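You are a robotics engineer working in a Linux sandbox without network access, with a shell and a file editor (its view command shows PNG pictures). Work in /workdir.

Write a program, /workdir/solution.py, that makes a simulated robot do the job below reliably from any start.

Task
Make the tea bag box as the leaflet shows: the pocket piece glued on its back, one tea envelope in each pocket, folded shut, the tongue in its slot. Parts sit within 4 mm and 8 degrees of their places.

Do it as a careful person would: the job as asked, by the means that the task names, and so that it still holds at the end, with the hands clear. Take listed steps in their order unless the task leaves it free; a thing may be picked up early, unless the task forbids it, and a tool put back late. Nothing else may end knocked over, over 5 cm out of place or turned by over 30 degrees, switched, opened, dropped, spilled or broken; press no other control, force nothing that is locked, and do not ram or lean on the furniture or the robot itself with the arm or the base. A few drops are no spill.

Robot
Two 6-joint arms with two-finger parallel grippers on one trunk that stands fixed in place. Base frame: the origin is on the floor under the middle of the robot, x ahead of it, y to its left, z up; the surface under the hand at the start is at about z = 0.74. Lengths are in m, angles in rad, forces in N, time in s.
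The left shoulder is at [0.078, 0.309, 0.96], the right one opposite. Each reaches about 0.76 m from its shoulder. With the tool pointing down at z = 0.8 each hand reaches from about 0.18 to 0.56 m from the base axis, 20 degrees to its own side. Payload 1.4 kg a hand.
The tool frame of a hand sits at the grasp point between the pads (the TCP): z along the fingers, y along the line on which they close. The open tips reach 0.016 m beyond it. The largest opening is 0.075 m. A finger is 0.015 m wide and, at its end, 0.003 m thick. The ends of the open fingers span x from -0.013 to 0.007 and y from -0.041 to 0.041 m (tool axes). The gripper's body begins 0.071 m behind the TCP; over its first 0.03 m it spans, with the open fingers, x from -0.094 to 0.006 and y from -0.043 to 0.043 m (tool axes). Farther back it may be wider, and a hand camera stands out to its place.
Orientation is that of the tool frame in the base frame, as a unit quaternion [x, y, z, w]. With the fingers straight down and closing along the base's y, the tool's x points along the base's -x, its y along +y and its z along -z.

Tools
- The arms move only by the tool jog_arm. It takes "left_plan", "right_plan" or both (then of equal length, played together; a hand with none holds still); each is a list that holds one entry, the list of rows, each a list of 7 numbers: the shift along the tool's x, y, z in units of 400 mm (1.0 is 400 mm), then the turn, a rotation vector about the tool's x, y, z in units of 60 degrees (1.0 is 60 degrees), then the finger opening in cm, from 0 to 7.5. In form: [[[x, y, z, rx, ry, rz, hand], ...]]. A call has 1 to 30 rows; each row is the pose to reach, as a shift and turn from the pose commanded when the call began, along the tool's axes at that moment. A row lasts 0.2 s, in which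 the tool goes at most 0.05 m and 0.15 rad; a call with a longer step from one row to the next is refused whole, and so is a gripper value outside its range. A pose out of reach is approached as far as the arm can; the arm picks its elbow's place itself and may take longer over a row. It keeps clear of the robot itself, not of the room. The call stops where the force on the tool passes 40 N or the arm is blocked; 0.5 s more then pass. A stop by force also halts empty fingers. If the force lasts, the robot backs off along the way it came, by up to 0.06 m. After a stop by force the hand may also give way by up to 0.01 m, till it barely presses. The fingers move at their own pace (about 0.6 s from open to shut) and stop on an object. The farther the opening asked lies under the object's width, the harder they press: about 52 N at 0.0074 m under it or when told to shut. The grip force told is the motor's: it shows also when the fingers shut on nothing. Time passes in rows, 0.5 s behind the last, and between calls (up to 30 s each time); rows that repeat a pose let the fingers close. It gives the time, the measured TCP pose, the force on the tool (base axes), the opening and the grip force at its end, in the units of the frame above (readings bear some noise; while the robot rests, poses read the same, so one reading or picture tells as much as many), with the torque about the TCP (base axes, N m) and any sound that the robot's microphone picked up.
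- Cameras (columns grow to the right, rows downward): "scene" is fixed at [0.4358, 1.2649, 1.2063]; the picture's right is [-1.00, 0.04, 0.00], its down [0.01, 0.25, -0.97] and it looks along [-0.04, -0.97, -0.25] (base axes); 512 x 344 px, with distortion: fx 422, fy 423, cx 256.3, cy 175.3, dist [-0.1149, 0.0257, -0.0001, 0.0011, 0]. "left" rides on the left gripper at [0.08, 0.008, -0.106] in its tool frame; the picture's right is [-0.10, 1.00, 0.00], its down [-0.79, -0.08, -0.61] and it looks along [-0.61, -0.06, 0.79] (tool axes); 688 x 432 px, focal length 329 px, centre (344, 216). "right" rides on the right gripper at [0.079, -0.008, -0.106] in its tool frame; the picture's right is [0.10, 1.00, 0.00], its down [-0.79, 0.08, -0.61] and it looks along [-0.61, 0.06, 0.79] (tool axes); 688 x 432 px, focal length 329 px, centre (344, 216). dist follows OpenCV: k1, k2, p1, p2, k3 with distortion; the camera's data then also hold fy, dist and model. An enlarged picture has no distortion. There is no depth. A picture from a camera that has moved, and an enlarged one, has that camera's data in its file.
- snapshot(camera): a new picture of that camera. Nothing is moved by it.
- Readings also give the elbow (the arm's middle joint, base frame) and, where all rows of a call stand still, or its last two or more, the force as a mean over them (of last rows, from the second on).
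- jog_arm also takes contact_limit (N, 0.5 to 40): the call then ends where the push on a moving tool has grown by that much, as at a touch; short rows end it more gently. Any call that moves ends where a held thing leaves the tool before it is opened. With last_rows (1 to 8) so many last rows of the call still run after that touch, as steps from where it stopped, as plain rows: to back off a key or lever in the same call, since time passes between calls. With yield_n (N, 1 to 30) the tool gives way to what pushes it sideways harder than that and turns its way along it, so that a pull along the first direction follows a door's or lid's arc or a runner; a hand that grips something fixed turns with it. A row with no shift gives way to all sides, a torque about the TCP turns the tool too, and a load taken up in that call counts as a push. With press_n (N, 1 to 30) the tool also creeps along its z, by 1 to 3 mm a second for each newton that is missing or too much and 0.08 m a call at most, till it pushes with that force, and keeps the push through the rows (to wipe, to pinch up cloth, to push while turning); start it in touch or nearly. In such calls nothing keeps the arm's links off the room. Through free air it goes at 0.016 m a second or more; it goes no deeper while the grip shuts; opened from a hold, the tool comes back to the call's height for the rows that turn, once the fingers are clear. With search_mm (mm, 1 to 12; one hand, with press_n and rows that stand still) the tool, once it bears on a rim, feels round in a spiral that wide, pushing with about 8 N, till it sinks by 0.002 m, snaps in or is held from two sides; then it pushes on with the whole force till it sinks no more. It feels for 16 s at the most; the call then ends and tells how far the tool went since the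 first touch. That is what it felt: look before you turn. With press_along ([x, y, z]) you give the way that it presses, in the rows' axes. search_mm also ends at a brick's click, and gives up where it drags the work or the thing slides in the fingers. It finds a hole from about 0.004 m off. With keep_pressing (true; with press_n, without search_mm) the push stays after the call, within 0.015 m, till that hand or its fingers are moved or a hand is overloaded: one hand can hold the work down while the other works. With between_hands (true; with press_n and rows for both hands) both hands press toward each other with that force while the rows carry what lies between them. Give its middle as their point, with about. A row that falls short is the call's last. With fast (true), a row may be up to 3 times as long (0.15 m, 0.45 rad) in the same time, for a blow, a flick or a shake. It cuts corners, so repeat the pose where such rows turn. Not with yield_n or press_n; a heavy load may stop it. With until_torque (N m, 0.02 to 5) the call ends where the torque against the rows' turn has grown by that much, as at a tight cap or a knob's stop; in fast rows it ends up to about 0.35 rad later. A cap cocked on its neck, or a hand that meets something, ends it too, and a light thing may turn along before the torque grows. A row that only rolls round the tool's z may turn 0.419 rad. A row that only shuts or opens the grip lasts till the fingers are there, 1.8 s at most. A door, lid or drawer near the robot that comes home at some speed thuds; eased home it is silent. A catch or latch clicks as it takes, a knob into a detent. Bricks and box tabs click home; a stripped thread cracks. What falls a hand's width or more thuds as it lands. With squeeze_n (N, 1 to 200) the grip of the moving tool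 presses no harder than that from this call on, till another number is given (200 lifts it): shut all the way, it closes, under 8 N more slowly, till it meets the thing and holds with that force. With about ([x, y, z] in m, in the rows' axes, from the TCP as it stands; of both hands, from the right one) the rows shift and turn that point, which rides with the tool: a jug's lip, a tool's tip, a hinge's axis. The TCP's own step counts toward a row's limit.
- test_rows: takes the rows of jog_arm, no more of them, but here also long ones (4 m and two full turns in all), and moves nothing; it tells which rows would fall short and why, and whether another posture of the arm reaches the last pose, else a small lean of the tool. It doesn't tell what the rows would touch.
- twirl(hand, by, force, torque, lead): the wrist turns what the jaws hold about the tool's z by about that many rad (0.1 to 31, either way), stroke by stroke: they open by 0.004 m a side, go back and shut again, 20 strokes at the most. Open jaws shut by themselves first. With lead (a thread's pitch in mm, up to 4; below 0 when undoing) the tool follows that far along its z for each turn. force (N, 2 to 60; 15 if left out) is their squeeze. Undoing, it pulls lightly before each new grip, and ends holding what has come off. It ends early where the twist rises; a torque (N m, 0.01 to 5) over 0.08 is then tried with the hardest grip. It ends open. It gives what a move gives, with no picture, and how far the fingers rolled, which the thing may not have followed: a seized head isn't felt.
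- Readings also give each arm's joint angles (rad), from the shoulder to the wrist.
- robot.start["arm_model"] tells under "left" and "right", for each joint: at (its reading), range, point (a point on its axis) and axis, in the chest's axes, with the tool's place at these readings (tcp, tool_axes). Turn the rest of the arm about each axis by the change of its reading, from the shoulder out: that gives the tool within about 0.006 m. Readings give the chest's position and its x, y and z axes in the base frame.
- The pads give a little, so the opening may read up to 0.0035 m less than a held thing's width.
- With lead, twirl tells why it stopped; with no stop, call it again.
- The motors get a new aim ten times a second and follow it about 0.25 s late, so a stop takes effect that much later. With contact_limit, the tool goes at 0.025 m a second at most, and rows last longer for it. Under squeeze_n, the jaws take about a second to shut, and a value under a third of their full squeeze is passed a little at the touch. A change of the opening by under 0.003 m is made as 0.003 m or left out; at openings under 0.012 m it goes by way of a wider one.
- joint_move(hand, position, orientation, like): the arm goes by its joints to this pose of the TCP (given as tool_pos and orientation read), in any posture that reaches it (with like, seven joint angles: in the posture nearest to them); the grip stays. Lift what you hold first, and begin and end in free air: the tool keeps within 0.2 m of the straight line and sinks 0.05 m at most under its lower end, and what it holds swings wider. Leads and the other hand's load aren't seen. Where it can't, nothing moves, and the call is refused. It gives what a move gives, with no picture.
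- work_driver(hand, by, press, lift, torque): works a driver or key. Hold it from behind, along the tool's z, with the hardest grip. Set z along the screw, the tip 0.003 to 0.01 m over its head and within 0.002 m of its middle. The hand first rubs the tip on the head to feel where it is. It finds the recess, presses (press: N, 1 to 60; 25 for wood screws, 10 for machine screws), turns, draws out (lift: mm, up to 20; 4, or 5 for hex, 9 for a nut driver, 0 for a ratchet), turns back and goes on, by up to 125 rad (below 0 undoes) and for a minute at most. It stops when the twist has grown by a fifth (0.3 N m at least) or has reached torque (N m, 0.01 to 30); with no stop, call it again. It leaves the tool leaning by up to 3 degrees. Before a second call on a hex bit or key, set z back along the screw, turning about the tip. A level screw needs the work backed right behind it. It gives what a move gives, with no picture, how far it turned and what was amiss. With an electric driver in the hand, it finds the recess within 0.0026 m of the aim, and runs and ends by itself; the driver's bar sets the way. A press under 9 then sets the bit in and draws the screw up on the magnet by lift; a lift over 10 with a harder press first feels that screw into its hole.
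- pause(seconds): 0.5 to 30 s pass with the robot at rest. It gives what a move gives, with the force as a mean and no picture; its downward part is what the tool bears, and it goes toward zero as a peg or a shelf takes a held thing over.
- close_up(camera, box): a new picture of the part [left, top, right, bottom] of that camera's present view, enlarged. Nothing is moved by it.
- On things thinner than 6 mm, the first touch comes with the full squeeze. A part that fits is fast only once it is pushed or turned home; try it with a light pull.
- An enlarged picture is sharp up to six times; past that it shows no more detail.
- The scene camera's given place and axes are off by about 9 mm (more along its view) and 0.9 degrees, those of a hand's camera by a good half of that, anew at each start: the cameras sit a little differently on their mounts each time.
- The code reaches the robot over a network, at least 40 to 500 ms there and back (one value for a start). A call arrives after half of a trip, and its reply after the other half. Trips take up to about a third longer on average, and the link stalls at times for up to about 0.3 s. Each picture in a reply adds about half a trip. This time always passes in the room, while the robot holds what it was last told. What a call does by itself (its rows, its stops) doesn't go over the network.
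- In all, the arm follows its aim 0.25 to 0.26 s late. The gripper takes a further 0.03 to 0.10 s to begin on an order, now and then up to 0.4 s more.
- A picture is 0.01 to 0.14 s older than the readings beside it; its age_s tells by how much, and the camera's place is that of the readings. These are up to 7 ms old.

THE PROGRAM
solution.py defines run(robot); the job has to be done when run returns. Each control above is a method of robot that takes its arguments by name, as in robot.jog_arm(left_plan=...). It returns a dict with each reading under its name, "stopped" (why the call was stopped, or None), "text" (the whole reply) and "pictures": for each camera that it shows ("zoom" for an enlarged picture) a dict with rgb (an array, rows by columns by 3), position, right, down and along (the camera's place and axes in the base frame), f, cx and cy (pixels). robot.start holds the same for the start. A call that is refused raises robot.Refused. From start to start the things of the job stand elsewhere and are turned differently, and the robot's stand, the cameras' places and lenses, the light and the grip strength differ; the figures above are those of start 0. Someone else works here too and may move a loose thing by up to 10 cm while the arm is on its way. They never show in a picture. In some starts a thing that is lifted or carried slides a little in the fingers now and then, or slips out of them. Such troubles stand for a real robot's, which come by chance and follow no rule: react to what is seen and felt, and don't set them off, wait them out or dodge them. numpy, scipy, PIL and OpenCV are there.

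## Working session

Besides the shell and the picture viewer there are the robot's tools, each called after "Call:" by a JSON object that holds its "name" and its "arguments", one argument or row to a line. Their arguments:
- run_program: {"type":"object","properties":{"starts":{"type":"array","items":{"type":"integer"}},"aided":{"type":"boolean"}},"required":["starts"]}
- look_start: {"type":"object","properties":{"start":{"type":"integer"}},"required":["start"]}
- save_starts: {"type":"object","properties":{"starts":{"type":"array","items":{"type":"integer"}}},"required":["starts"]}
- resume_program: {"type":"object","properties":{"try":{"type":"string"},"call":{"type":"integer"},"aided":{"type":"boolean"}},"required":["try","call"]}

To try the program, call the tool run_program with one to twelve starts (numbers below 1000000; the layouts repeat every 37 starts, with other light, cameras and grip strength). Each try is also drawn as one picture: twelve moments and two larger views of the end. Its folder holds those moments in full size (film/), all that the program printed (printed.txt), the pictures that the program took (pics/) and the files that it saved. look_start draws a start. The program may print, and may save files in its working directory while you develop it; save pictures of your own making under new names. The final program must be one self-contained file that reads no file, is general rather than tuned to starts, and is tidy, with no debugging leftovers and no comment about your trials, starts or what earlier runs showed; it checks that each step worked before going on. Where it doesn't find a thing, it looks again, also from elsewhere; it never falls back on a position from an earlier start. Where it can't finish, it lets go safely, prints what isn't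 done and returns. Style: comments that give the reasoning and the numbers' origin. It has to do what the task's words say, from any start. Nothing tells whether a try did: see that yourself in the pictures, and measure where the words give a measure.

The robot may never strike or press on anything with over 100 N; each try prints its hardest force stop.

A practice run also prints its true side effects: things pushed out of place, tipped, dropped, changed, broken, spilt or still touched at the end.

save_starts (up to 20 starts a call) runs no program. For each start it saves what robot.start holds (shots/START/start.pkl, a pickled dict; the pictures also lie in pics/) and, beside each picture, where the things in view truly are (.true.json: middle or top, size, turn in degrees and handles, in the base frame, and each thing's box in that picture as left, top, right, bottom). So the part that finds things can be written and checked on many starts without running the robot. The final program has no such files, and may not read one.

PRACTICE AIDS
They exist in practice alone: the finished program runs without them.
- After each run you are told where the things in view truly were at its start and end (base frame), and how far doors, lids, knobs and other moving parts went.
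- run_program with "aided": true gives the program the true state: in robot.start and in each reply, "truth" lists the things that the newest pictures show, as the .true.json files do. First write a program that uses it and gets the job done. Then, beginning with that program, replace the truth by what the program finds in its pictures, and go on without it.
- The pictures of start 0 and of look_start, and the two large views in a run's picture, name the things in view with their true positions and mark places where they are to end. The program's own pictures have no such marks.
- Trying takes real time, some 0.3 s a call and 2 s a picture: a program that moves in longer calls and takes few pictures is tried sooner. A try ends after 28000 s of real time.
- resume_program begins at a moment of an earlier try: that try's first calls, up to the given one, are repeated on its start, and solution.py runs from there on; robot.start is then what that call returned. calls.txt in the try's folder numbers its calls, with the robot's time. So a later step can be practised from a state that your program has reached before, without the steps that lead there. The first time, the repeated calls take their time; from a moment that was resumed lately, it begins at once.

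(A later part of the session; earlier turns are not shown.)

```bash
cd /workdir && cat src/g_handle.py src/i_box.py src/j_fill.py
```

```text
# ------------------------------------------------------------------------------------------------
# Taking, carrying and laying down. A grip is the tool's pose in the thing's frame.
# ------------------------------------------------------------------------------------------------
# For each thing: its parts with their colours, the squeeze (N; light, since card buckles) and the opening that it gives.
HANDLING = {"piece": ([(PIECE, "card")], 8, 0.0676), "box": ([(BOX, "card")], 8, 0.0676),
            "bottle": ([(BOTTLE, "pale"), (NOZZLE, "green"), (BAND, "green")], 28, 0.0288),
            **{colour: ([(ENVELOPE, colour)], 5, 0.0556) for colour in ORDER}}
PAD_STIFFNESS = 52 / 0.0074     # N for each metre that the opening is asked under a thing's width
SUPPORTS = ("glue board", "holder", "rack", "bars -90", "bars 0", "bars 90")        # what things stand on or in


def grip_at(part, point, yaw, pitch):
    """The pose with these angles at which a part of the tool (TOE, say) is at a point."""
    R = pointing(yaw, pitch)
    return Pose(point - R @ part, R)


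def back(distance):
    return Pose(Z * -distance)


def hinged(point, degrees):
    """A turn about the y axis through a point; positive takes what lies beyond it in +x down."""
    R = about(Y, degrees)
    return Pose(point - R @ point, R)


def dotted(points):
    """Points all over the block round a thing, for telling whether it is clear of other things."""
    low, high = points.min(0), points.max(0)
    axes = [np.linspace(a, b, int((b - a) / 0.03) + 2) for a, b in zip(low, high)]
    return np.stack(np.meshgrid(*axes), -1).reshape(-1, 3)


class Hands(Bench):
    def __init__(self, robot):
        super().__init__(robot)
        self.held = {}      # the name of each thing in a hand: (the hand, its pose in the tool's frame)
        self.pictured = {}  # and the picture in which that was measured

    def clear_of(self, points, without):
        return self.room.gap(np.c_[points, np.zeros(len(points))], ("table", *without))

    def grip_ease(self, arm, name, pose, grip):
        tool, near = pose @ grip, () if pose.R[2, 2] > 0.7 and name != "bottle" else SUPPORTS
        return self.room.ease(arm, [tool, tool @ back(0.06), tool.shifted(Z * 0.04)], (name, "table", *near), 0.075)

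    def approach(self, arm, name, grips, gap):
        """Bring the open hand up to a thing, looking on the way, since it may have been moved. The hand
        stops short by gap of the first of the grips that is within easy reach. Returns that grip."""
        arm.opening = 7.5
        for _ in range(4):
            grip = first_good(grips, lambda g: self.grip_ease(arm, name, self.where[name], g), f"take the {name}")
            self.room.travel(arm, self.where[name] @ grip @ back(0.06))
            if self.sight(self.look(arm), name) < 0.01:
                break
        else:
            raise Trouble(f"the {name} does not keep its place")
        for _ in range(4):
            arm.creep(self.where[name] @ grip @ back(gap), step=0.02)
            arm.settle()
            if self.sight(self.look(arm), name) > 0.015:
                raise Trouble(f"the {name} has been moved")
            miss = arm.pose.inv() @ self.where[name] @ grip @ back(gap)
            if abs(miss.p[1]) < 0.001 and np.linalg.norm(miss.p) < 0.003:
                break
        return grip

    def lies_flat(self, name):
        return self.where[name].R[2, 2] > 0.7

    def take(self, arm, name, grips):
        """Take a thing by one of these grips and lift it clear."""
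        if name in ORDER and self.lies_flat(name):
            # It is only 5 mm thick, so the open fingers feel for the table on either side of it.
            grip = self.approach(arm, name, grips, 0.02)
            arm.creep((self.where[name] @ grip).shifted(Z * 0.004), step=0.008)
            arm.settle()
            if not arm.press(2, 0.012):
                raise Trouble("the fingers have not met the table")
            note("  table at", (arm.pose @ TOE)[2] / MM, arm.force)  # DEV
            arm.go(arm.goal.shifted(Z * -0.001))
        else:
            grip = self.approach(arm, name, grips, 0.035)
            arm.creep(self.where[name] @ grip, step=0.011)
        self.close_on(arm, name)
        arm.go(arm.goal.shifted(Z * 0.03), step=0.009)

    def close_on(self, arm, name):
        """The limit on the squeeze is passed at the touch, enough to dent card. So the opening that is asked for
        is itself only as narrow as gives 5 N more than the limit."""
        _, squeeze, width = HANDLING[name]
        arm.fingers(100 * (width - (squeeze + 5) / PAD_STIFFNESS), squeeze_n=squeeze)
        note("  shut on", name, arm.width, arm.squeeze, arm.force)  # DEV
        if not arm.gripping or abs(arm.width - width) > 0.004:
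            raise Trouble(f"the fingers have missed the {name}")
        held = arm.pose.inv() @ self.where[name]
        self.held[name] = (arm.hand, held.shifted(-Y * held.p[1]))      # the fingers have centred it
        self.put(name, None)
        self.pictured.pop(name, None)
        arm.load = held @ dotted(self.whole(name))

    def marks(self, name):
        return [(shape, BOX.folded(self.angles) if shape is BOX else shape.points, colour) for shape, colour in HANDLING[name][0]]

    def whole(self, name):
        return np.concatenate([points for _, points, _ in self.marks(name)])

    def has_slid(self, name, view):
        """Whether a held thing sits otherwise than when it was last measured."""
        hand, held = self.held[name]
        arm, (shape, points, _) = self.arms[hand], self.marks(name)[0]
        if not arm.gripping:
            raise Trouble(f"the {name} has slipped out")
        return name not in self.pictured or not unmoved(self.pictured[name], view, view.silhouette(shape, held @ points, arm.mount()))

    def check_held(self, name, view=None):
        """Measure how a thing sits in the fingers now. Returns how far it has slid."""
        hand, before = self.held[name]
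        arm, points = self.arms[hand], self.whole(name)
        view = view or self.look(arm)
        if not self.has_slid(name, view):
            return 0.0
        held, share = locate_held(view, self.marks(name), before)
        note("  held", name, share, held, held.minus(before)[:3] / MM, np.degrees(held.minus(before)[3:]))  # DEV
        if share < 0.4:
            raise Trouble(f"the {name} is not to be made out in the hand")
        self.held[name], self.pictured[name], arm.load = (hand, held), view, held @ dotted(points)
        return np.linalg.norm(held @ points - before @ points, axis=1).max()

    def past(self, view, name):
        """A picture with a held thing left out."""
        for shape, points, _ in self.marks(name):
            view = view.without(shape, self.held[name][1] @ points, view.arm.mount())
        return view

    def look_past(self, name, other):
        """One picture for both a held thing and what it is brought to. Returns how far either was off."""
        view = self.look(self.arms[self.held[name][0]])
        slid = self.check_held(name, view)
        return max(slid, self.sight(self.past(view, name), other))

    def tool_for(self, name, pose):
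        """The tool's pose that puts the held thing at a pose."""
        return pose @ self.held[name][1].inv()

    def let_go(self, name, pose, rise=0.06):
        """Open, note the thing at this pose and draw the hand back along its fingers."""
        arm = self.arms[self.held.pop(name)[0]]
        arm.fingers(7.5)
        arm.load = np.zeros((0, 3))
        self.put(name, pose)
        for away in (arm.goal @ back(rise), arm.goal.shifted(Z * rise), arm.goal @ back(rise / 2)):
            if arm.room(away) > 0:
                arm.go(away, step=0.012)
                break

    def lay_down(self, name, aim, taker, next_grips):
        """Lay a held thing on its back, on a free spot near aim where the taker can take it again by
        one of next_grips. If it was taken upright, the wrist can seldom turn the whole right angle, so
        the thing is set aslant on its lower edge and pressed flat, turning between the pads."""
        hand, held = self.held[name]
        arm, points = self.arms[hand], self.whole(name)
        edge, footprint = np.array([points[:, 0].max(), 0, points[:, 2].min()]), dotted(points)
        pads = TIP - Z * 0.009

        def way(flat, tilt):
            """The tool keeps its angle while the pads go down in an arc; they stop above the table."""
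            start = self.tool_for(name, flat @ hinged(edge, tilt))
            arc = [start.shifted(self.tool_for(name, flat @ hinged(edge, t)) @ pads - start @ pads)
                   for t in np.linspace(tilt, 0, 4)]
            return [p.shifted(Z * max(0, TABLE + 0.002 - (p @ np.array([TOE, HEEL]))[:, 2].min())) for p in arc]

        def ease(option):
            flat, tilt = option
            poses = way(flat, tilt)
            least = self.room.ease(arm, [poses[-1], poses[0], poses[0].shifted(Z * 0.03), poses[-1] @ back(0.05)], ("table",), 0.075)
            return least if least < 0.15 else min(least, max(self.grip_ease(taker, name, flat, grip) for grip in next_grips))

        spots = [Pose((x, y, TABLE - edge[2]), about(Z, yaw)) for x, y, yaw in
                 np.random.default_rng(0).uniform((0.24, aim[1] - 0.3, -180), (0.5, aim[1] + 0.3, 180), (2500, 3))]
        spots = [p for p in spots if self.clear_of(p @ footprint, ()) > 0.012]
        options = sorted(((p, tilt) for p in spots for tilt in (5, 10, 25, 40, 50)),
                         key=lambda o: np.linalg.norm(o[0].p[:2] - aim) + 0.003 * o[1])
        load, arm.load = arm.load, np.zeros((0, 3))
        try:
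            flat, tilt = first_good(options, ease, f"lay the {name} down")
        finally:
            arm.load = load
        note("  lay", flat, tilt)  # DEV
        self.room.travel(arm, way(flat, tilt)[0].shifted(Z * 0.03))
        self.check_held(name)
        arm.go(*way(flat, tilt), step=0.006)
        self.let_go(name, flat)
        self.sight(self.look(arm), name)

    def lay_ready(self, name, aim, taker, next_grips, standing_grips, lying_grips):
        """See to it that a thing lies where the taker can take it by one of next_grips."""
        def ease(arm, grips):
            return max(self.grip_ease(arm, name, self.where[name], grip) for grip in grips)

        if name not in self.held:
            if self.lies_flat(name) and ease(taker, next_grips) > 0.3:
                return
            grips = lying_grips if self.lies_flat(name) else standing_grips
            arm = taker if ease(taker, grips) > 0.15 else self.room.other(taker)
            self.park(self.room.other(arm))
            self.take(arm, name, grips)
        arm = self.arms[self.held[name][0]]
        self.lay_down(name, aim, taker, next_grips)
        if arm is not taker:
            self.park(arm)


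# ------------------------------------------------------------------------------------------------
# Carrying the box by its pocket piece. No finger gets under a wing that lies flat, so each wing is
# first raised a little by tipping the box over that wing's crease. A crease keeps about 0.55 of
# what it is bent beyond 10 degrees.
# ------------------------------------------------------------------------------------------------
def tipped(pose, crease, degrees):
    """The box tipped over one of the back panel's two creases, which stays 1 mm over the table."""
    u, way = CREASES[crease]
    return pose.shifted(Z * 0.001) @ hinged(vec(u, 0, -CARD), way * degrees)


class Carrier(Gluer):
    @property
    def middle(self):
        """The y halfway between the two boards."""
        return (self.room.blocks["glue board"][0].p[1] + self.room.blocks["rack"][0].p[1]) / 2

    def places(self, ease=lambda pose: 1.0, yaws=((-180, 180),)):
        """Poses in which the box lies clear of everything else and that have about the greatest ease, for
        some ranges of its heading. Each round of the search draws new poses round the best ones so far."""
        rng, footprint, everything = np.random.default_rng(1), dotted(BOX.folded(self.angles)), []

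        def rated(draw):
            pose = Pose((*draw[:2], TABLE + CARD * MM), about(Z, draw[2]))
            clear = self.clear_of(pose @ footprint, ("box",)) / 0.012
            return min(clear, ease(pose), 1.5) if clear > 0 else clear - 10, draw, pose

        for low, high in yaws:
            low, high = (0.24, self.middle - 0.14, low), (0.5, self.middle + 0.14, high)
            found = [rated(draw) for draw in rng.uniform(low, high, (400, 3))]
            for spread in (1, 0.6, 0.35, 0.2):
                best = [draw for _, draw, _ in sorted(found, key=lambda entry: -entry[0])[:8]]
                found += [rated(draw) for draw in np.clip(rng.normal(best * 8, np.array((0.03, 0.03, 15)) * spread), low, high)]
            everything += found
        everything.sort(key=lambda entry: -entry[0])
        note("  places", everything[0][0])  # DEV
        return [pose for value, _, pose in everything if value > max(0.15, 0.75 * min(everything[0][0], 1.3))]

    def holds(self, poses, among=None, least=0.7):
        """The pairs (hand, number of the grip) with which the box can be held in all of these poses."""
        def ease(arm, grip):
            return min(self.room.ease(arm, [p @ grip for p in poses[1:]], ("box", "table"), 0.075), self.grip_ease(arm, "box", poses[0], grip))

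        among = among or [(hand, k) for hand in self.arms for k in range(len(TOP_GRIPS))]
        return [(hand, k) for hand, k in among if ease(self.arms[hand], TOP_GRIPS[k]) > least]

    def take_box_to(self, ways, regrip=True):
        """Take the box and stand it at the first pose of the first of these ways (lists of poses)
        that a hand can follow; if need be, it is put down and taken anew. Returns that way."""
        now = self.holds([self.where["box"]], least=0.8) or self.holds([self.where["box"]], least=0.2)
        if not now:
            raise Trouble("the box is out of reach")
        way, holds = next(((w, h) for w in ways for h in [self.holds(w, now)] if h), (None, None))
        if way is None:
            later = list({hold for w in ways[:60] for hold in self.holds(w)})
            if not later or not regrip:
                raise Trouble("there is no place for the box")
            self.set_down(self.take_box_to([[p] for p in self.places() if self.holds([p], later, 1)], False)[0])
            return self.take_box_to(ways, False)
        arm, grip = self.arms[holds[0][0]], TOP_GRIPS[holds[0][1]]
        note("  box", holds, way[0])  # DEV
        self.park(self.room.other(arm))
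        self.take(arm, "box", [grip])
        self.carry_box(way[0])
        return way

    def carry_box(self, pose):
        arm = self.arms[self.held["box"][0]]
        self.room.travel(arm, self.tool_for("box", pose.shifted(Z * 0.02)), step=0.02)
        self.check_held("box")
        arm.creep(self.tool_for("box", pose.shifted(Z * 0.001)), step=0.01)

    def set_down(self, pose):
        arm = self.arms[self.held["box"][0]]
        self.let_go("box", pose)
        self.sight(self.look(arm), "box")

    def tip_box(self, pose, crease, degrees):
        arm = self.arms[self.held["box"][0]]
        path = [self.tool_for("box", tipped(pose, crease, a)) for a in np.linspace(0, degrees, 9)]
        arm.go(*path, step=0.008)
        note("  tipped", tr(*HING, "envelope"), arm.force)  # DEV
        self.robot.pause(seconds=2)
        arm.go(*path[::-1], step=0.008)
        self.angles[crease] = max(self.angles[crease], 0.55 * (degrees - 10))
        self.pictured.pop("box", None)

    def measure_creases(self, view, slack=5):
        pose, angles, share = locate_box([view], self.where["box"], self.angles, UNMOVED, slack)
        note("  creases", share, pose, angles, tr(*HING))  # DEV
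        if share < 0.5:
            raise Trouble("the box is not to be made out")
        self.angles = angles
        self.put("box", pose)


# ------------------------------------------------------------------------------------------------
# Steps 3 to 5: an envelope goes into each pocket.
# ------------------------------------------------------------------------------------------------
# In the rack an envelope is taken by its side edges from the label's side. Held so, the fingers would
# reach under it, so it is laid down and taken again at its tail, by the fingers' lowest corner.
RACK_GRIPS = [grip_at(vec(-3, 0, 9), vec(-22, 0, 0), 180, pitch - 90) for pitch in (40, 35, 30, 25, 18, 10)]
TAIL_GRIP = grip_at(TOE, vec(-30, 0, -2.2), 0, 36)
FLAT_GRIPS = [grip_at(TOE, vec(-8 if yaw == 0 else 8, 0, -2.2), yaw, pitch) for pitch in (10, 25, 0) for yaw in (0, 180)]


def entering(pocket, u, lift, dip):
    """An envelope's pose in the box's frame: the lower edge of its nose at u, lift (mm) over the
    pocket's floor, and its nose down by dip degrees."""
    R = about(Y, dip)
    return Pose(vec(u, 0, LEDGES[pocket][1] + lift) - R @ vec(34, 0, -2.5), R)


def way_in(pocket):
    """Aslant onto the ledge before the pocket's mouth, which forgives 3 mm along the way, and along the
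    floor, until the fingers are 2 mm from the side walls."""
    mouth = MOUTHS[pocket]
    return [entering(pocket, mouth - 12, 6.8, 9), entering(pocket, mouth + 2, -0.5, 9),
            entering(pocket, mouth + 6, 0, 7), entering(pocket, (9, 10.5, 13)[pocket], 0.8, 5)]


class Filler(Carrier):
    def filling_ease(self, box):
        return self.room.ease(self.right, [box @ way_in(k)[i] @ TAIL_GRIP for k in (0, 2) for i in (0, -1)], ("box", "table"), 0.075)

    def present_box(self):
        """Leave the box with its mouths toward the right hand and its top wing raised by about 12 degrees."""
        tilt = 0 if self.angles[TOP] > 8 else 32
        if not tilt and self.filling_ease(self.where["box"]) > 0.4:
            return
        places = sorted(self.places(self.filling_ease, [(0, 110)]),
                        key=lambda p: np.linalg.norm(p.p[:2] - (0.34, self.middle)) + abs(p.yaw - 70) / 600)
        pose = self.take_box_to([[p, tipped(p, TOP, tilt)] for p in places])[0]
        arm = self.arms[self.held["box"][0]]
        if tilt:
            self.tip_box(pose, TOP, tilt)
        self.set_down(pose)
        self.measure_creases(self.close_look(arm, "box"))
        self.park(self.left)

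    def fill(self, name):
        if name not in self.held:
            self.present_box()
        self.lay_ready(name, (self.where["box"] @ vec(-60, -110, 0))[:2], self.right, [TAIL_GRIP], RACK_GRIPS, FLAT_GRIPS)
        self.present_box()
        self.take(self.right, name, [TAIL_GRIP])
        self.check_held(name)
        self.insert(name)

    def over_roof(self, view, name):
        """Whether an envelope's colour shows on its pocket's roof, beside the notch."""
        pocket = ORDER.index(name)
        roof = np.array([vec(MOUTHS[pocket] + 3.5, side * v, ROOFS[pocket]) for v in range(20, 25) for side in (-1, 1)])
        share = sample(view.mask(name), view.pixels(self.where["box"] @ roof), 0).mean()
        note("  roof", name, share)  # DEV
        return share > 0.5

    def insert(self, name):
        """The side walls leave the envelope 3 mm on either side, so it is lined up while it is over them."""
        arm, pocket = self.right, ORDER.index(name)
        way, held = way_in(pocket), self.held[name][1]
        self.hover(name, "box", lambda: self.where["box"] @ way[0], (((37 - LEDGES[pocket][1]) * MM, 0.0013), (0.0, 0.002)))
        note(tr("envelope", "box"))  # DEV
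        if np.linalg.norm(self.held[name][1].minus(held)[3:]) > 0.2:
            raise Trouble(f"the {name} envelope has turned in the fingers")
        for pose in way:
            arm.creep(self.tool_for(name, self.where["box"] @ pose), step=0.003)
        # The box is light and may have been pushed along.
        for _ in range(3):
            view = self.look(arm)
            self.sight(self.past(view, name), "box")
            depth = (self.where["box"].inv() @ arm.pose @ self.held[name][1] @ vec(34, 0, 0))[0] / MM - MOUTHS[pocket]
            note("  depth", depth, tr("envelope", "box"))  # DEV
            if depth > 6:
                break
            arm.creep(self.tool_for(name, self.where["box"] @ way[-1]), step=0.003)
        if depth <= 6 or self.over_roof(view, name):
            arm.creep(*(self.tool_for(name, self.where["box"] @ pose) for pose in way[::-1]), step=0.008)
            raise Trouble(f"the {name} envelope has not gone into its pocket")
        self.let_go(name, None)
        note(tr("envelope", "box"))  # DEV
```

```bash
cd /workdir && cat src/f_survey.py
```

```text
# ------------------------------------------------------------------------------------------------
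# Finding the things, and calibrating the arms on the flat blank.
# ------------------------------------------------------------------------------------------------
UPRIGHT = about(Y, 90)          # x down, and z (the inside, or the label) level
BOARD_TOP = TABLE + 0.008
# How each thing can stand or lie: its shape and its pose, apart from its place and heading.
STANCES = {
    "box": [(BLANK, Pose(Z * (TABLE + CARD * MM)))],
    "piece": [(PIECE, Pose(Z * (BOARD_TOP + 0.0445), UPRIGHT)), (PIECE, Pose(Z * TABLE))],
    "bottle": [(HOLSTERED, Pose(Z * (BOARD_TOP + 0.012)))],
    "hole": [(HOLE, Pose(Z * (BOARD_TOP + 0.012)))],
    **{colour: [(RACKED, Pose(Z * (BOARD_TOP + 0.034), UPRIGHT)), (ENVELOPE, Pose(Z * (TABLE + 0.0025)))]
       for colour in ORDER}}
COLOURS = {"box": "card", "piece": "card", "bottle": "pale", "hole": "dark", **{colour: colour for colour in ORDER}}


BLANK_ENDS = [np.array([(u, v, 0) for v in range(-30, 31, 10)]) * MM for u in (-116, FRONT_END)]
BLANK_MARKS = np.array([(u, v, 0) for u in (-116, 25, FRONT_END) for v in (-40, 40)]) * MM


def facing(point, R, distance):
    """The pose with these axes at which the hand's camera has the point at some distance, in the
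    upper middle of its picture (22 degrees off the fingers' line), where the fingers hide nothing."""
    return Pose(point - R @ (vec(80, 0, -106) + distance * np.array([-0.375, 0, 0.927])), R)


class Bench:
    """The two arms, the room, and where each thing was last seen."""

    def __init__(self, robot):
        self.robot = robot
        self.arms = {hand: Arm(robot, hand) for hand in ("left", "right")}
        self.left, self.right = self.arms["left"], self.arms["right"]
        self.room = Room(self.arms)
        self.where = {}
        self.angles = FLAT.copy()       # the creases' angles, degrees
        self.glued = False

    def stance(self, name, pose):
        """The shape that a thing shows in a pose, and the pose set exactly upright or flat."""
        shape, stance = max(STANCES[name], key=lambda entry: entry[1].R[2] @ pose.R[2])
        return shape, Pose((*pose.p[:2], stance.p[2]), about(Z, heading(pose.R[:, 1]) - 90) @ stance.R)

    def model(self, name, pose):
        """The shape that a thing shows in a pose, and its points."""
        if name == "box":
            shape = BOX if self.glued else BLANK
            return shape, shape.folded(self.angles)
        shape = self.stance(name, pose)[0]
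        return shape, shape.points

    def put(self, name, pose):
        """Note where a thing is; None if it is in a hand or has become part of the box."""
        if name in ORDER and pose is not None and pose.R[0, 2] > 0.5:
            pose = pose @ Pose(R=about(X, 180))         # in the rack, the labels face the robot
        self.where[name] = pose
        self.room.blocks.pop(name, None)
        if pose is not None:
            self.room.blocks[name] = block(pose, self.model(name, pose)[1])

    def screened(self, view):
        """A view with the other arm left out."""
        other = self.room.other(view.arm)
        corners = np.array([(x, y, z) for x in (-1, 1) for y in (-1, 1) for z in (-1, 1)]) * 0.85
        for ball in other.balls(other.q)[0]:
            view.hide(ball[:3] + corners * ball[3])
        near = np.sign((other.pose.inv() @ view.camera.p)[1])
        for side in (near,) if len(other.load) else (1, -1):      # the far finger is behind what the hand holds
            view.hide(other.pose @ finger_points(side, other.width), None, 4)
        return view

    def look(self, arm):
        return self.screened(arm.look())

    def enlarge(self, view, points, camera=None):
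        """A close-up of some points of a view, at most six times enlarged."""
        size, pixels = np.array(view.hidden.shape[::-1]), view.pixels(points, camera)
        half = size / 2 * np.clip(np.max((np.ptp(pixels, axis=0) + 16) / size), 1 / 6, 1)
        middle = np.clip((pixels.min(0) + pixels.max(0)) / 2, half, size - half)
        reply = self.robot.close_up(camera=view.arm.hand, box=[int(n) for n in np.r_[middle - half, middle + half]])
        return self.screened(View(view.arm, reply["pictures"]["zoom"], view))

    def park(self, arm):
        """Up and to the arm's own side, with the fingers down."""
        self.room.travel(arm, Pose((0.27, np.sign(arm.chain.base[1]) * 0.33, 0.98), pointing(0, 10)))

    def plausible(self, name, p):
        """Whether a thing can be at p. At first the glue board is on the blank's left and the rack on
        its right; later nothing is behind the leaflet's foot, whose drawings would pass for parts."""
        if "far side" in self.room.blocks:
            return 0.15 < p[0] < self.room.blocks["far side"][0].p[0] - self.room.blocks["far side"][1][0] - 0.04 and abs(p[1]) < 0.6
        if name == "box" or "box" not in self.where:
            return name == "box" and 0.2 < p[0] < 0.65 and abs(p[1]) < 0.28
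        dx, dy = (p - self.where["box"].p)[:2]
        if name == "bottle":
            return "piece" in self.where and 0.06 < np.linalg.norm((p - self.where["piece"].p)[:2]) < 0.25 and -0.1 < dx < 0.2 and 0.14 < dy < 0.42
        return abs(dx) < 0.2 and 0.13 < (dy if name == "piece" else -dy) < 0.42

    def spot(self, view, name, stances=None):
        """(score, pose) of the best match for a thing anywhere in a picture; the score is 0 if none."""
        colour, best = COLOURS[name], (0.0, None)
        mask = view.mask(colour)
        if name == "box" or name in ORDER:             # white labels and the flap's white lining
            mask |= view.mask("white") & cv2.dilate(mask, np.ones((15, 15), np.uint8))
        for _, stance in stances or STANCES[name]:
            shape, points = self.model(name, stance)
            turns = [0] if name in ("bottle", "hole") else range(0, 180 if name in ORDER else 360, 10)
            tried = []
            for overlap, pose in search(view, shape, points, mask, [stance], turns, lambda p: self.plausible(name, p)):
                if overlap < 0.4 or len(tried) == 4:
                    break
                if any(np.linalg.norm(pose.minus(p) * (20, 20, 20, 1, 1, 1)) < 0.6 for p in tried):
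                    continue
                tried.append(pose)
                pose, share = locate([view], shape, colour, pose, ROUGHLY_ON_TABLE, points=points)
                if name != "box" or self.right_way_round(view, pose):
                    score = share * min(1, overlap / 0.7) * min(1, 0.2 + view.shown(pose @ points))
                    best = max(best, (score, pose), key=lambda entry: entry[0])
        return best

    def right_way_round(self, view, pose):
        """The blank's two ends look much alike in outline, but the flap's inside is mostly white."""
        lining = np.array([(u, v, 0) for u in range(-110, -90, 2) for v in range(-30, 31, 2)]) * MM
        lining = pose @ panel_frames(self.angles)[FLAP + 1] @ lining
        white = sample(view.mask("white"), view.pixels(lining), 0).mean()
        return white > 0.2 * max(view.shown(lining), 0.4) or (self.glued and view.shown(lining) < 0.4)

    def survey_poses(self, arm):
        """Views of the whole table from high up, the likeliest first."""
        side = np.sign(arm.chain.base[1])
        return [Pose((x, side * y, z), pointing(side * yaw, pitch)) for x, y, z, yaw, pitch in (
            (0.28, 0.17, 0.98, 0, 0), (0.34, 0.27, 1.0, 0, 10), (0.25, 0.26, 1.0, -40, -5),
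            (0.36, 0.15, 1.0, 35, 5), (0.4, 0.2, 1.02, -20, 20))]

    def find(self, names, arms, untouched=False):
        """Look over the table until each of the named things has been seen well."""
        best = {name: (0.0, None) for name in names}
        for k in range(5):
            for arm in arms:
                if all(score > 0.7 for score, _ in best.values()):
                    break
                try:
                    self.room.travel(arm, self.survey_poses(arm)[k])
                except Trouble:
                    continue
                view = self.look(arm)
                for name in names:
                    if best[name][0] > 0.85:
                        continue
                    best[name] = max(best[name], self.spot(view, name, STANCES[name][:1] if untouched else None), key=lambda entry: entry[0])
                    note("  spot", arm.hand, name, *best[name])  # DEV
                    if best[name][0] > 0.45:
                        self.put(name, best[name][1])
        for name, (score, _) in best.items():
            if score <= 0.45:
                raise Trouble(f"the {name} is not to be seen")

    def sight(self, view, name):
        """Bring a thing's pose up to date from a picture; returns how far it was from where it was thought."""
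        before = self.where[name]
        shape, points = self.model(name, before)
        pose, share = locate([view], shape, COLOURS[name], self.stance(name, before)[1], points=points)
        if np.linalg.norm(pose.p - before.p) < 0.008 and share > 0.5:
            # It has not been moved, so what this picture leaves open is to stay as it was.
            pose, share = max((pose, share - 0.1), locate([view], shape, COLOURS[name], self.stance(name, before)[1], UNMOVED, points=points),
                              key=lambda entry: entry[1])
        elif share < 0.7:
            score, found = self.spot(view, name)
            if score > max(share, 0.5):
                shape, points = self.model(name, found)
                pose, share = locate([view], shape, COLOURS[name], self.stance(name, found)[1], points=points)
        note("  sight", name, share, pose, pose.minus(before)[:3] / MM)  # DEV
        if share < 0.5:
            raise Trouble(f"the {name} is not where it was")
        self.put(name, pose)
        return np.linalg.norm(self.where[name] @ points - before @ points, axis=1).mean()

    def close_look(self, arm, name):
        """A picture of a thing from close by."""
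        points = self.where[name] @ self.model(name, self.where[name])[1]
        middle, beside = (points.min(0) + points.max(0)) / 2, self.room.other(arm).bulk()
        ahead = heading(middle - arm.chain.base)
        poses = [facing(middle, pointing(ahead + yaw, pitch), distance)
                 for distance in (0.24, 0.28) for yaw in (0, -30, 30, -60, 60) for pitch in (10, 25, 40)]
        self.room.travel(arm, first_good(poses, lambda p: self.room.ease(arm, [p], beside=beside) / 1.5, f"look at the {name}"))
        return self.look(arm)

    def survey(self):
        """Raise the hands, find the blank, calibrate on it, and then find everything else."""
        for arm in self.arms.values():
            arm.opening = 7.5
            arm.go(arm.pose.shifted(Z * np.clip(0.95 - arm.pose.p[2], 0.001, 0.15)))
        self.find(["box"], [self.left, self.right])
        # Until they have been seen, the things on the boards are given all the space they can be in.
        x, y, _ = self.where["box"].p
        self.room.blocks.update({"left side": block(Pose(), [(0.2, y + 0.11, 0.7), (1.0, 0.8, 0.87)]),
                                 "right side": block(Pose(), [(0.2, y - 0.11, 0.7), (1.0, -0.8, 0.82)]),
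                                 "middle": block(Pose(), [(0.2, -0.8, 0.7), (1.0, 0.8, 0.76)]),
                                 "leaflet": block(Pose((x + 0.17, y, TABLE), about(Y, 25)), [(0, -0.4, 0), (0.3, 0.4, 0.3)])})
        self.calibrate()
        self.find(["piece"], [self.left], True)
        # The bottle is pale and hard to pick out from afar: it is looked at where it should be, behind the piece.
        self.put("bottle", Pose((*(self.where["piece"] @ vec(0, 0, -124.6))[:2], BOARD_TOP + 0.012)))
        self.sight(self.close_look(self.left, "bottle"), "bottle")
        self.find(ORDER, [self.right], True)
        del self.room.blocks["right side"], self.room.blocks["middle"]
        self.note_boards()

    def note_boards(self):
        """The boards (300 x 120 mm) lie under their things. The leaflet's stand (420 mm wide, leaning
        back) and the tea things are behind and beside them; all of that space is left alone."""
        where, blocks = self.where, self.room.blocks
        bottle, far, near = where["bottle"].p, where["green"].p, where["yellow"].p
        glue = Pose((*bottle[:2], TABLE), about(Z, heading(bottle - where["piece"] @ vec(0, 0, 18))))
        rack = Pose((*(far + near)[:2] / 2, TABLE), about(Z, heading(far - near)))
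        blocks["holder"] = block(glue, [vec(-22, -22, 0), vec(22, 22, 50)])
        glue = glue @ Pose(vec(-85, 0, 0))
        blocks["glue board"], blocks["rack"] = block(glue, BOARD.points), block(rack, BOARD.points)
        for u in (-90, 0, 90):
            blocks[f"bars {u}"] = block(rack, [vec(u - 10, -36, 0), vec(u + 10, 36, 26)])
        x, y = (glue.p + rack.p)[:2] / 2
        blocks["leaflet"] = block(Pose((x + 0.17, y - 0.07, TABLE), about(Y, 25)), [(0, -0.25, 0), (0.3, 0.25, 0.3)])
        blocks["far side"] = block(Pose(), [(x + 0.23, -0.7, 0.7), (1.0, 0.8, 0.9)])
        blocks["left side"] = block(Pose(), [(0.2, glue.p[1] + 0.13, 0.7), (1.0, 0.8, 0.80)])

    def views_of_blank(self, arm, count):
        """[(view, the pixels of the blank's marks)], in postures that differ as much as they can. Both ends of
        the blank have to show, and the first view leaves the widest margin round it."""
        other, view, found, taken = self.room.other(arm), self.look(arm), [], []
        for k in range(count + 4):
            if k < 2:
                blank, margin = self.where["box"], 18 if k else 45
                corners = blank @ (np.array([(u, v, 0) for u in (-124 - margin, 173 + margin)
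                                             for v in (-40 - margin, 0, 40 + margin)]) * MM)
                poses = [facing(blank @ vec(u, v, 0), pointing(yaw, pitch, roll), distance) for u, v, yaw, pitch, roll, distance
                         in np.random.default_rng(0).uniform((-50, -40, -150, -45, -50, 0.19), (100, 40, 150, 50, 50, 0.35), (2500, 6))]
                # From behind x = 0.18 the plate under the arms would be in the way.
                poses = [p for p in poses if (p @ arm.mount()).p[0] > 0.18 and arm.room(p) > 0.15]
                shown = np.array([view.shown(corners, p @ arm.mount()) for p in poses])
                poses = [(s, p) for s, p in zip(shown, poses)
                         if s > 0.6 and self.room.ease(arm, [p], beside=other.bulk()) > 1.5]
                if not poses:
                    raise Trouble(f"the {arm.hand} hand has no room to look at the blank")
                shown, joints = np.array([s for s, _ in poses]), np.array([arm.joints_for(p) for _, p in poses])
            if taken:
                apart = np.linalg.norm((joints[:, None] - taken) * (2, 1.5, 1.5, 1, 1, 0.5), axis=2).min(1)
                choice = np.argmax(apart * shown ** 3)
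            else:
                choice = np.argmax(shown - 0.2 * np.array([p.R[2, 2] for _, p in poses]))
            taken.append(joints[choice])
            self.room.travel(arm, poses[choice][1])
            view = self.look(arm)
            score, pose = self.spot(view, "box")
            if score > 0.5:
                pose, share = locate([view], BLANK, "card", pose, (0.02, 0.02, 0.02, 0.05, 0.05, 0.1))
                if k == 0:
                    self.put("box", self.stance("box", pose)[1])
                if share > 0.8 and min(view.shown(pose @ end) for end in BLANK_ENDS) > 0.4:
                    found.append((view, view.pixels(pose @ BLANK_MARKS)))
            note("  view", arm.hand, len(poses), shown[choice], score, pose, len(found))  # DEV
            if len(found) == count:
                break
        if len(found) < count - 3:
            raise Trouble("the blank is not where it was seen")
        return found

    def fit_errors(self, seen):
        """Fit both arms' errors and the blank's place to the blank's corners in many pictures, and to
        the fingertips, which show how the cameras sit on the hands."""
        blank, n = self.where["box"], len(ERROR_SPREAD)
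        part = {self.left: slice(0, n), self.right: slice(n, 2 * n)}
        tips = [(views[0], fingertips(views)) for views in ([view for view, _ in seen if view.arm is arm] for arm in part)]
        spread = np.r_[ERROR_SPREAD, ERROR_SPREAD, 0.03, 0.03, 0.1]

        def blank_at(x):
            return Pose((*(blank.p[:2] + x[-3:-1]), TABLE + CARD * MM), about(Z, blank.yaw + np.degrees(x[-1])))

        def misses(x):
            """In units of their scatter: 1 px for the corners, since the joints have play."""
            result = [view.pixels(blank_at(x) @ BLANK_MARKS, view.arm.camera(view.q, x[part[view.arm]])) - pixels
                      for view, pixels in seen]
            for view, pixels in tips:
                a, b = view.pixels([apex(-1, view.opening), apex(1, view.opening)], view.arm.mount(x[part[view.arm]])) - pixels
                result.append(np.r_[(a + b) / 0.3, (a - b) / 0.5])
            return result

        x = np.zeros(len(spread))
        for loss in ("linear", "soft_l1"):
            x = spread * least_squares(lambda s: np.concatenate([m.ravel() for m in misses(s * spread)] + [s]),
                                       x / spread, loss=loss, f_scale=2, max_nfev=6).x
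        scatter = [np.sqrt(np.mean(m ** 2)) for m in misses(x)[:len(seen)]]
        note("calibrated", blank_at(x), np.percentile(scatter, (50, 80, 100)), *misses(x)[len(seen):])  # DEV
        if np.percentile(scatter, 85) > 3:
            raise Trouble("the pictures of the blank do not agree")
        for arm in part:
            arm.error = x[part[arm]]
            arm.goal = arm.tool(arm.command - arm.trim)
            note("  ", arm.hand, np.degrees(arm.error[:6]), arm.error[6:11] / MM, arm.error[11:14] / MM, np.degrees(arm.error[14:17]), arm.error[17:] / MM)  # DEV
        self.put("box", blank_at(x))

    def calibrate(self):
        seen = []
        for arm in (self.right, self.left):
            self.park(self.room.other(arm))
            seen += self.views_of_blank(arm, 12)
        self.fit_errors(seen)
```

```bash
cd /workdir && cat src/k_fold.py
```

```text
# ------------------------------------------------------------------------------------------------
# Steps 6 to 9: folding. The box lies across the robot, and each hand works on the wing on its own
# side with the tips of its shut fingers, leaning outward so that the two hands keep apart.
# ------------------------------------------------------------------------------------------------
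ASIDE = Pose(vec(-11, 0, 0))        # the fingers keep to the far half of the tongue, so that the near half is seen
SPRUNG = 54         # degrees; where a crease comes to rest after it has been folded square
STRIP = -38         # u of the bare strip of the piece's plate, where a fingertip holds the box down


def leaning(box, point, lean):
    """The tool's pose with TIP at a point of the box's frame, the fingers' ends along the creases,
    the camera toward the robot and the hand leaning toward +u."""
    R = about(Y, lean) @ pointing(-90 * np.sign(box.R[1, 0]))
    return box @ Pose(point - R @ TIP, R)


def resting(box, u, w, lean):
    """The same with the lower edge of the fingers' ends at u and w."""
    return leaning(box, vec(u, 0, w) - about(Y, lean) @ vec(3 * np.sign(lean), 0, 0), lean)


def pushing(box, angles, crease, distance, lean, gap=0.0):
    """The same with the fingers' ends (6 mm thick together) on the outside of the front or the flap,
    at a distance from its crease. While the panel is less steep than the fingers' flank (which
    tapers by 14 degrees), its far edge lies on the flank instead."""
    (u, way), end = CREASES[crease], FRONT_END if crease == FRONT else CREASES[TONGUE][0]
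    R = about(Y, -way * max(angles[crease - 1] + angles[crease], 104 - abs(lean)))
    offset = vec(u + way * distance - end, 0, -gap - 3 * abs(R[:, 2] @ about(Y, lean)[:, 0]))
    return leaning(box, panel_frames(angles)[crease + 1] @ vec(end, 0, -CARD) + R @ offset, lean)


def between(*stations, step=10):
    """Angles on the way through these, at most step degrees apart."""
    way = [np.array(stations[0], float)]
    for station in stations[1:]:
        way += list(np.linspace(way[-1], station, int(np.abs(way[-1] - station).max() / step) + 2)[1:])
    return way


class Folder(Filler):
    def folding_hands(self, box):
        """The hand on the front's side and the one on the top's."""
        return (self.left, self.right) if box.R[1, 0] > 0 else (self.right, self.left)

    def fold_ease(self, box):
        front, top = self.folding_hands(box)
        poses = {front: ((150, 25, 45), (100, 95, 45), (75, 60, 45), (28, 38, 48)),
                 top: ((-160, 55, -50), (-116, 10, -50), (-116, 10, 25), (-104, 2, 22), (-100, 45, 22), (STRIP, 0, -35),
                       (-50, 70, -45), (-25, 50, -26), (-20, 38, 3), (-60, 75, 0))}
        # The more the elbow is stretched, the more the joints' friction makes the hand jerk up and down.
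        elbow = top.chain.inverse(leaning(box, vec(-20, 0, 38), 3))[0][2]
        return min(1.5 * elbow - 0.15, *(self.room.ease(
            arm, [leaning(box, vec(u, 0, w), lean) for u, w, lean in poses[arm]], ("box", "table"), 0.0) for arm in poses))

    def seat_envelopes(self):
        """Tipped steeply over its bottom crease, the box lets the envelopes slide home. Their tails are then
        at u = -24.5, so none of their colours may show on the bare strip behind that."""
        folding = self.places(self.fold_ease, [(55, 125), (-125, -55)])
        pose = self.take_box_to([[p, tipped(p, BOTTOM, 30), tipped(p, BOTTOM, 57)] for p in folding + self.places()])[0]
        self.tip_box(pose, BOTTOM, 57)
        self.set_down(pose)
        view = self.place_for_folding()
        for name, (_, floor) in zip(ORDER, LEDGES):
            shares = [sample(view.mask(name), view.pixels(self.where["box"] @ np.array([vec(u, v, floor + 2.5) for v in range(-20, 21, 2)])), 0).mean() for u in range(-22, -36, -2)]; note("  tail", name, np.array(shares), tr("box", "envelope"))  # DEV
            behind = self.where["box"] @ np.array([vec(-31, v, floor + 2.5) for v in range(-20, 21, 2)])
            if sample(view.mask(name), view.pixels(behind), 0).mean() > 0.4:
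                raise Trouble(f"the {name} envelope has not slid home")

    def place_for_folding(self):
        """See to it that the box lies well for both hands, and take a picture of it from over the strip."""
        if self.fold_ease(self.where["box"]) < 0.7:
            folding = self.places(self.fold_ease, [(55, 125), (-125, -55)])
            if not folding or self.fold_ease(self.where["box"]) < 0.5 * self.fold_ease(folding[0]):
                self.set_down(self.take_box_to([[p] for p in folding])[0])
        arm, holder = self.folding_hands(self.where["box"])
        holder.opening = arm.opening = 0
        self.park(arm)
        self.room.travel(holder, leaning(self.where["box"], vec(STRIP - 10, 0, 75), -35))
        view = self.look(holder)
        self.sight(view, "box")
        self.measure_creases(view)
        return view

    def hold_down(self, arm, u, w, lean, force):
        """Set the shut fingertips on a level part of the box and press."""
        pose = resting(self.where["box"], u, w, lean)
        arm.creep(pose.shifted(Z * 0.004), step=0.012)
        arm.settle()
        if not arm.press(force, 0.012):
            raise Trouble("the fingertips have not met the box")
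        note("  holding", arm.hand, (arm.pose.p - pose.p) @ self.where["box"].R / MM, arm.force)  # DEV

    def sweep(self, arm, crease, *stations):
        """Push a wing through these stations: the angles of its two creases, the fingertips' distance
        from the outer one, and the hand's lean. A wing that has been folded before starts further on."""
        least = (*stations[0][:2], -np.inf, -np.inf)
        for *pair, distance, lean in between(*np.maximum(stations, least)):
            angles = self.angles.copy()
            angles[crease - 1:crease + 1] = pair
            arm.creep(pushing(self.where["box"], angles, crease, distance, lean), step=0.012)
            if DEBUG: self.robot.snapshot(camera=arm.hand); note(np.array(pair), distance, tr(*HING), arm.force)  # DEV

    def fold_front(self):
        """One hand holds the box down. The other comes under the front and pushes the bottom up until
        it meets the piece; it slides down the upright front, folds that over and stays on it."""
        arm, holder = self.folding_hands(self.where["box"])
        self.hold_down(holder, STRIP, 0.8, -35, 3)
        self.measure_creases(self.look(holder), 1)
        box, (bottom, front) = self.where["box"], self.angles[:2]
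        start = pushing(box, self.angles - 12 * np.eye(5)[BOTTOM], FRONT, 70, 45)
        self.room.travel(arm, start.shifted(box.R @ vec(50, 0, 10)))
        arm.creep(start, step=0.02)
        self.sweep(arm, FRONT, (bottom - 12, front, 70, 45), (bottom + 5, front + 2, 70, 45), (90, 8, 70, 45),
                   (90, 12, 22, 45), (90, 58, 20, 45), (90, 78, 20, 48))
        self.hold_down(arm, 28, 38, 48, 4)
        self.angles[:2] = 90, 90
        holder.go(holder.goal @ back(0.07), step=0.01)
        self.measure_creases(self.look(holder), 2)

    def fork(self, lean, gap, top=None):
        """The fingers on either side of the tongue, their ends short of its crease by gap; with top, the
        wing is taken to have that angle."""
        angles = self.angles if top is None else (0, 0, top, 0, 0)
        crease = panel_frames(angles)[FLAP + 1] @ vec(CREASES[TONGUE][0], 0, -CARD / 2)
        return leaning(self.where["box"], crease, lean) @ back(gap * MM)

    def measure_wing(self, arm):
        """From the inner side the tongue stands out against the table. It is small, so it is measured
        in a close-up, starting from several angles."""
        arm.opening = 2
        arm.go(self.fork(15, 45), step=0.015)
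        view, box = self.look(arm), self.where["box"]
        zoom = self.enlarge(view, box @ panel_frames(self.angles)[FLAP + 1] @ np.array([vec(-118, v, 0) for v in (-19, 19)]))
        fits = [locate_box([view, zoom], box, np.r_[self.angles[:TONGUE], guess], UNMOVED, (1, 1, 4, 2, 15)) for guess in (5, 50, 90)]
        box, angles, share = max(fits, key=lambda entry: entry[2])
        note("  wing", *[x for f in fits for x in (np.round(f[1][2:]), f[2])], tr(*HING))  # DEV
        if share < 0.5:
            raise Trouble("the tongue is not to be made out")
        self.angles = np.minimum(angles, 100)       # beyond that the tongue is lost against the flap
        self.put("box", box)

    def crease_tongue(self, arm):
        """It is taken between the fingertips and turned up; then the outer finger wipes it over and presses
        it down to about 160 degrees, from where it springs back to a right angle."""
        def wipe(u, w, lean):
            """The outer finger's inner edge at w, and at u from the crease of the flat flap."""
            return leaning(self.where["box"], vec(CREASES[TONGUE][0] + u, 0, w) + about(Y, lean) @ vec(6, 0, 0), lean)

        def st(tag): note(tag, tr(*HING), arm.force, ((self.where["box"].inv() @ arm.pose @ TIP) / MM + (116, 0, 0)))  # DEV
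        lean = max(-50, self.angles[TOP:].sum() - 90)
        arm.opening = 1.6
        arm.go(self.fork(lean, 40), step=0.015)
        arm.creep(self.fork(lean, 14), step=0.015)
        arm.settle()
        self.measure_creases(self.look(arm), 2)
        arm.creep(self.fork(lean, 1.5), step=0.005)
        arm.fingers(0.3, squeeze_n=200)
        arm.creep(self.fork(22, 1.5), step=0.02)
        # The inner finger feels for the flap on the table, and then keeps just clear of it.
        arm.fingers(1.2)
        arm.creep(wipe(-3.5, 8, 15))
        arm.settle()
        if not arm.press(2, 0.012):
            raise Trouble("the fingertips have not met the flap")
        w = 2 + (self.where["box"].inv() @ arm.pose @ TIP - about(Y, 15) @ vec(6, 0, 0))[2] / MM
        if DEBUG: self.robot.snapshot(camera=arm.hand); st(w)  # DEV
        arm.trim = np.zeros(6)
        arm.creep(wipe(-2, w, 15), wipe(5.5, w, 15), step=0.003)
        arm.settle()
        if DEBUG: self.robot.snapshot(camera=arm.hand); st("over")  # DEV
        arm.creep(wipe(5.5, w, 6), step=0.006)
        arm.settle()
        arm.press(4, 0.008)
        if DEBUG: self.robot.snapshot(camera=arm.hand); st("pressed")  # DEV
        arm.trim = np.zeros(6)
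        arm.go(wipe(-4, w + 4, 10), wipe(-6, 25, 12), step=0.005)
        self.angles[TOP:] = 5, 0, 90

    def raise_wing(self, arm):
        """By the tongue, so far that it stays at about 13 degrees. The crease's friction keeps the tongue on
        the side it came from, so the hand leans inward as the wing goes back."""
        arm.creep(self.fork(8, 16), step=0.015)
        arm.settle()
        arm.creep(self.fork(8, 2.5))
        arm.fingers(0, squeeze_n=8)
        arm.creep(self.fork(13, 2.5, 15), self.fork(22, 2.5, 38), self.fork(25, 2.5, 15), step=0.01)
        arm.fingers(1.6)
        arm.go(self.fork(25, 15, 15), step=0.008)
        self.angles[TOP:TONGUE] = 13, 1

    def bend_tongue(self):
        """The tongue goes into its slot only if it stays at about a right angle, and the wing has to
        stand so high that a finger gets under it."""
        arm = self.folding_hands(self.where["box"])[1]
        for _ in range(8):
            self.measure_wing(arm)
            if self.angles[TONGUE] < 75:
                self.crease_tongue(arm)
            elif self.angles[TOP] < 9:
                self.raise_wing(arm)
            else:
                return
        raise Trouble("the tongue does not stay bent")

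    def sight_slot(self, view, spread):
        slot = self.slot
        sights = [(view, shape, colour, lambda x, shape=shape, camera=view.camera: (slot.nudged(x) @ shape.points, camera))
                  for shape, colour in ((SLIT, "dark"), (OVAL, "white"))]
        x, shares = fit(sights, spread, ROUGH)
        note("  slot", shares, x[:3] @ slot.R / MM, np.degrees(x[5]))  # DEV
        if shares.max() < 0.5:
            raise Trouble("the slot is not to be made out")
        self.slot = slot.nudged(x)

    def feel_front(self):
        box = self.where["box"]
        arm = self.folding_hands(box)[1]
        self.slot = Pose(box @ vec(-15.5, 0, 37.5), about(Z, box.yaw))
        arm.opening = 0
        arm.go(leaning(box, vec(-60, 0, 75), 0), step=0.015)
        arm.creep(resting(self.slot, -12, 12, 0), step=0.03)
        self.sight_slot(self.look(arm), (0.01, 0.01, 0.002, 1e-4, 1e-4, 0.03))
        arm.creep(resting(self.slot, -12, 3, 0))
        arm.settle()
        if not arm.press(2, 0.012):
            raise Trouble("the fingertips have not met the box")
        note("  front at", self.slot.inv() @ arm.pose @ TIP / MM, arm.force)  # DEV
        self.slot = self.slot.shifted(Z * (arm.pose @ TIP - self.slot.p)[2])
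        arm.go(resting(self.slot, -12, 15, 0))

    def fold_top(self):
        box = self.where["box"]
        holder, arm = self.folding_hands(box)
        arm.opening = 0
        arm.go(leaning(box, vec(-50, 0, 85), -10), leaning(box, vec(-140, 0, 50), -45), step=0.015)
        self.measure_creases(self.look(arm), (1, 1, 5, 5, 2))
        box, (top, flap) = self.where["box"], self.angles[TOP:TONGUE]
        start = pushing(box, self.angles, FLAP, 21.5, -45)
        start = start.shifted(Z * max(0, TABLE + 0.003 - (start @ TIP)[2]))
        arm.creep(start.shifted(box.R @ vec(-15, 0, 0)), step=0.012)
        arm.settle()
        arm.creep(start)
        self.sweep(arm, FLAP, (top + 5, flap + 1, 21.5, -45), (30, 5, 21.5, -45), (90, 6, 21.5, -45), (93, 15, 21.5, -45), (92, 60, 21.5, -26))

    def slot_gap(self, arm):
        """How much of the slot's width (mm) shows black ahead of the tongue."""
        view = self.look(arm)
        bare = copy.copy(view)
        bare.hidden = view.hidden.copy()
        bare.hide(self.slot @ (np.array([(u, v, w) for u in (-9, 7) for v in (-14, 14) for w in (1, 4)]) * MM))
        self.sight_slot(bare, (0.003, 0.003, 0.0002, 1e-4, 1e-4, 0.01))
        side, across = np.sign((self.slot.inv() @ view.camera.p)[1]), np.arange(-3, 5, 0.1)
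        grid = self.slot @ (np.array([[(u, side * v, 0) for u in across] for v in np.arange(2, 16, 0.5)]) * MM)
        zoom = self.enlarge(view, grid.reshape(-1, 3))
        red = sample(cv2.GaussianBlur(zoom.rgb[..., 0].astype(np.float32), (0, 0), 1.5), zoom.pixels(grid), 255)
        black, profile = np.percentile(red, 1), red[:10].mean(0)
        note("   profile", black, np.round(profile[::4]))  # DEV
        return 0.1 * np.sum(profile < black + 0.3 * (np.median(profile[across > 3]) - black))

    def tuck(self):
        """With the fingers 14 mm apart, the rear one presses the flap down and carries it along by friction, and
        the front one is hooked over the tongue. The tongue leaves 2.7 mm of the slot's width free: what shows
        of that tells where its tip is. False if it does not find the slot."""
        arm = self.folding_hands(self.slot)[1]

        def hook(u, w, lean=3):
            """The rear finger's inner edge at u and w."""
            return leaning(self.slot, vec(u, 0, w) + about(Y, lean) @ vec(7, 0, 0), lean) @ ASIDE

        def step(u, w):
            arm.creep(hook(u, w), step=0.004)
            arm.settle(0.001, 2)
            gap = self.slot_gap(arm)
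            at = (self.slot.inv() @ arm.pose @ TIP - about(Y, 3) @ vec(7, 0, 0)) / MM
            note("  tuck", u, w, at, "gap", gap, tr(*HING), arm.force)  # DEV
            return at[0], at[2], gap

        def find_slot():
            """The tip is lined up at w = 9, just above the front. At 5.4 it is either 2 mm deep in the slot, or it
            bears on the rim, and then it drops in as it is moved on. Returns the finger's u."""
            u = -11.5
            for _ in range(12):
                at, w, gap = step(u, 9)
                if 0.3 < gap < 2.5:
                    at, w, gap = step(at + gap - 0.3, 5.4)
                    for _ in range(4):
                        if w < 6.1 and 0.3 < gap < 1.9:
                            return at
                        at, w, gap = step(at + (gap - 1 if gap > 0.3 else -1.5), 5.4)
                    arm.creep(hook(at, 9))
                u = at + (gap - 1.2 if gap > 0.3 else -1.8)

        arm.opening = 1.4
        arm.creep(hook(-11, 11, -26), hook(-10, 9.5, -12), hook(-10, 9.5, 0), step=0.004)
        u = find_slot()
        if u is not None:
            # The flap is taken forward until the tongue stands upright, and pressed home.
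            arm.creep(hook(u + 3, 5), hook(u + 6, 4.5), hook(u + 7, 3), step=0.002)
            arm.press(10, 0.006)
        arm.go(arm.goal.shifted(Z * 0.04), step=0.005)
        return u is not None

    def is_shut(self, arm):
        """Whether the flap stays down over the slot's edge, by its white print."""
        if DEBUG: self.slot_gap(arm)  # DEV
        share = locate([self.look(arm)], PRINT, "white", self.slot @ Pose(vec(-1, 0, 1.5)), (0.002, 0.002, 0.001, 0.01, 0.01, 0.02), FINE)[1]
        note("  shut", 0.0, share, arm.clicks, tr(*HING))  # DEV
        return share > 0.5

    def shut(self):
        self.place_for_folding()
        holder, arm = self.folding_hands(self.where["box"])
        self.fold_front()
        ck(self, "front")  # DEV
        self.bend_tongue()
        ck(self, "bent")  # DEV
        self.feel_front()
        for _ in range(3):
            self.fold_top()
            ck(self, "over")  # DEV
            if self.tuck() and self.is_shut(arm):
                self.angles = SHUT.copy()
                self.put("box", self.where["box"])
                holder.go(holder.goal @ back(0.07), step=0.006)
                if self.is_shut(arm):
                    return
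                break
            self.angles[TOP:TONGUE] = SPRUNG
        raise Trouble("the tongue has not caught in its slot")
```

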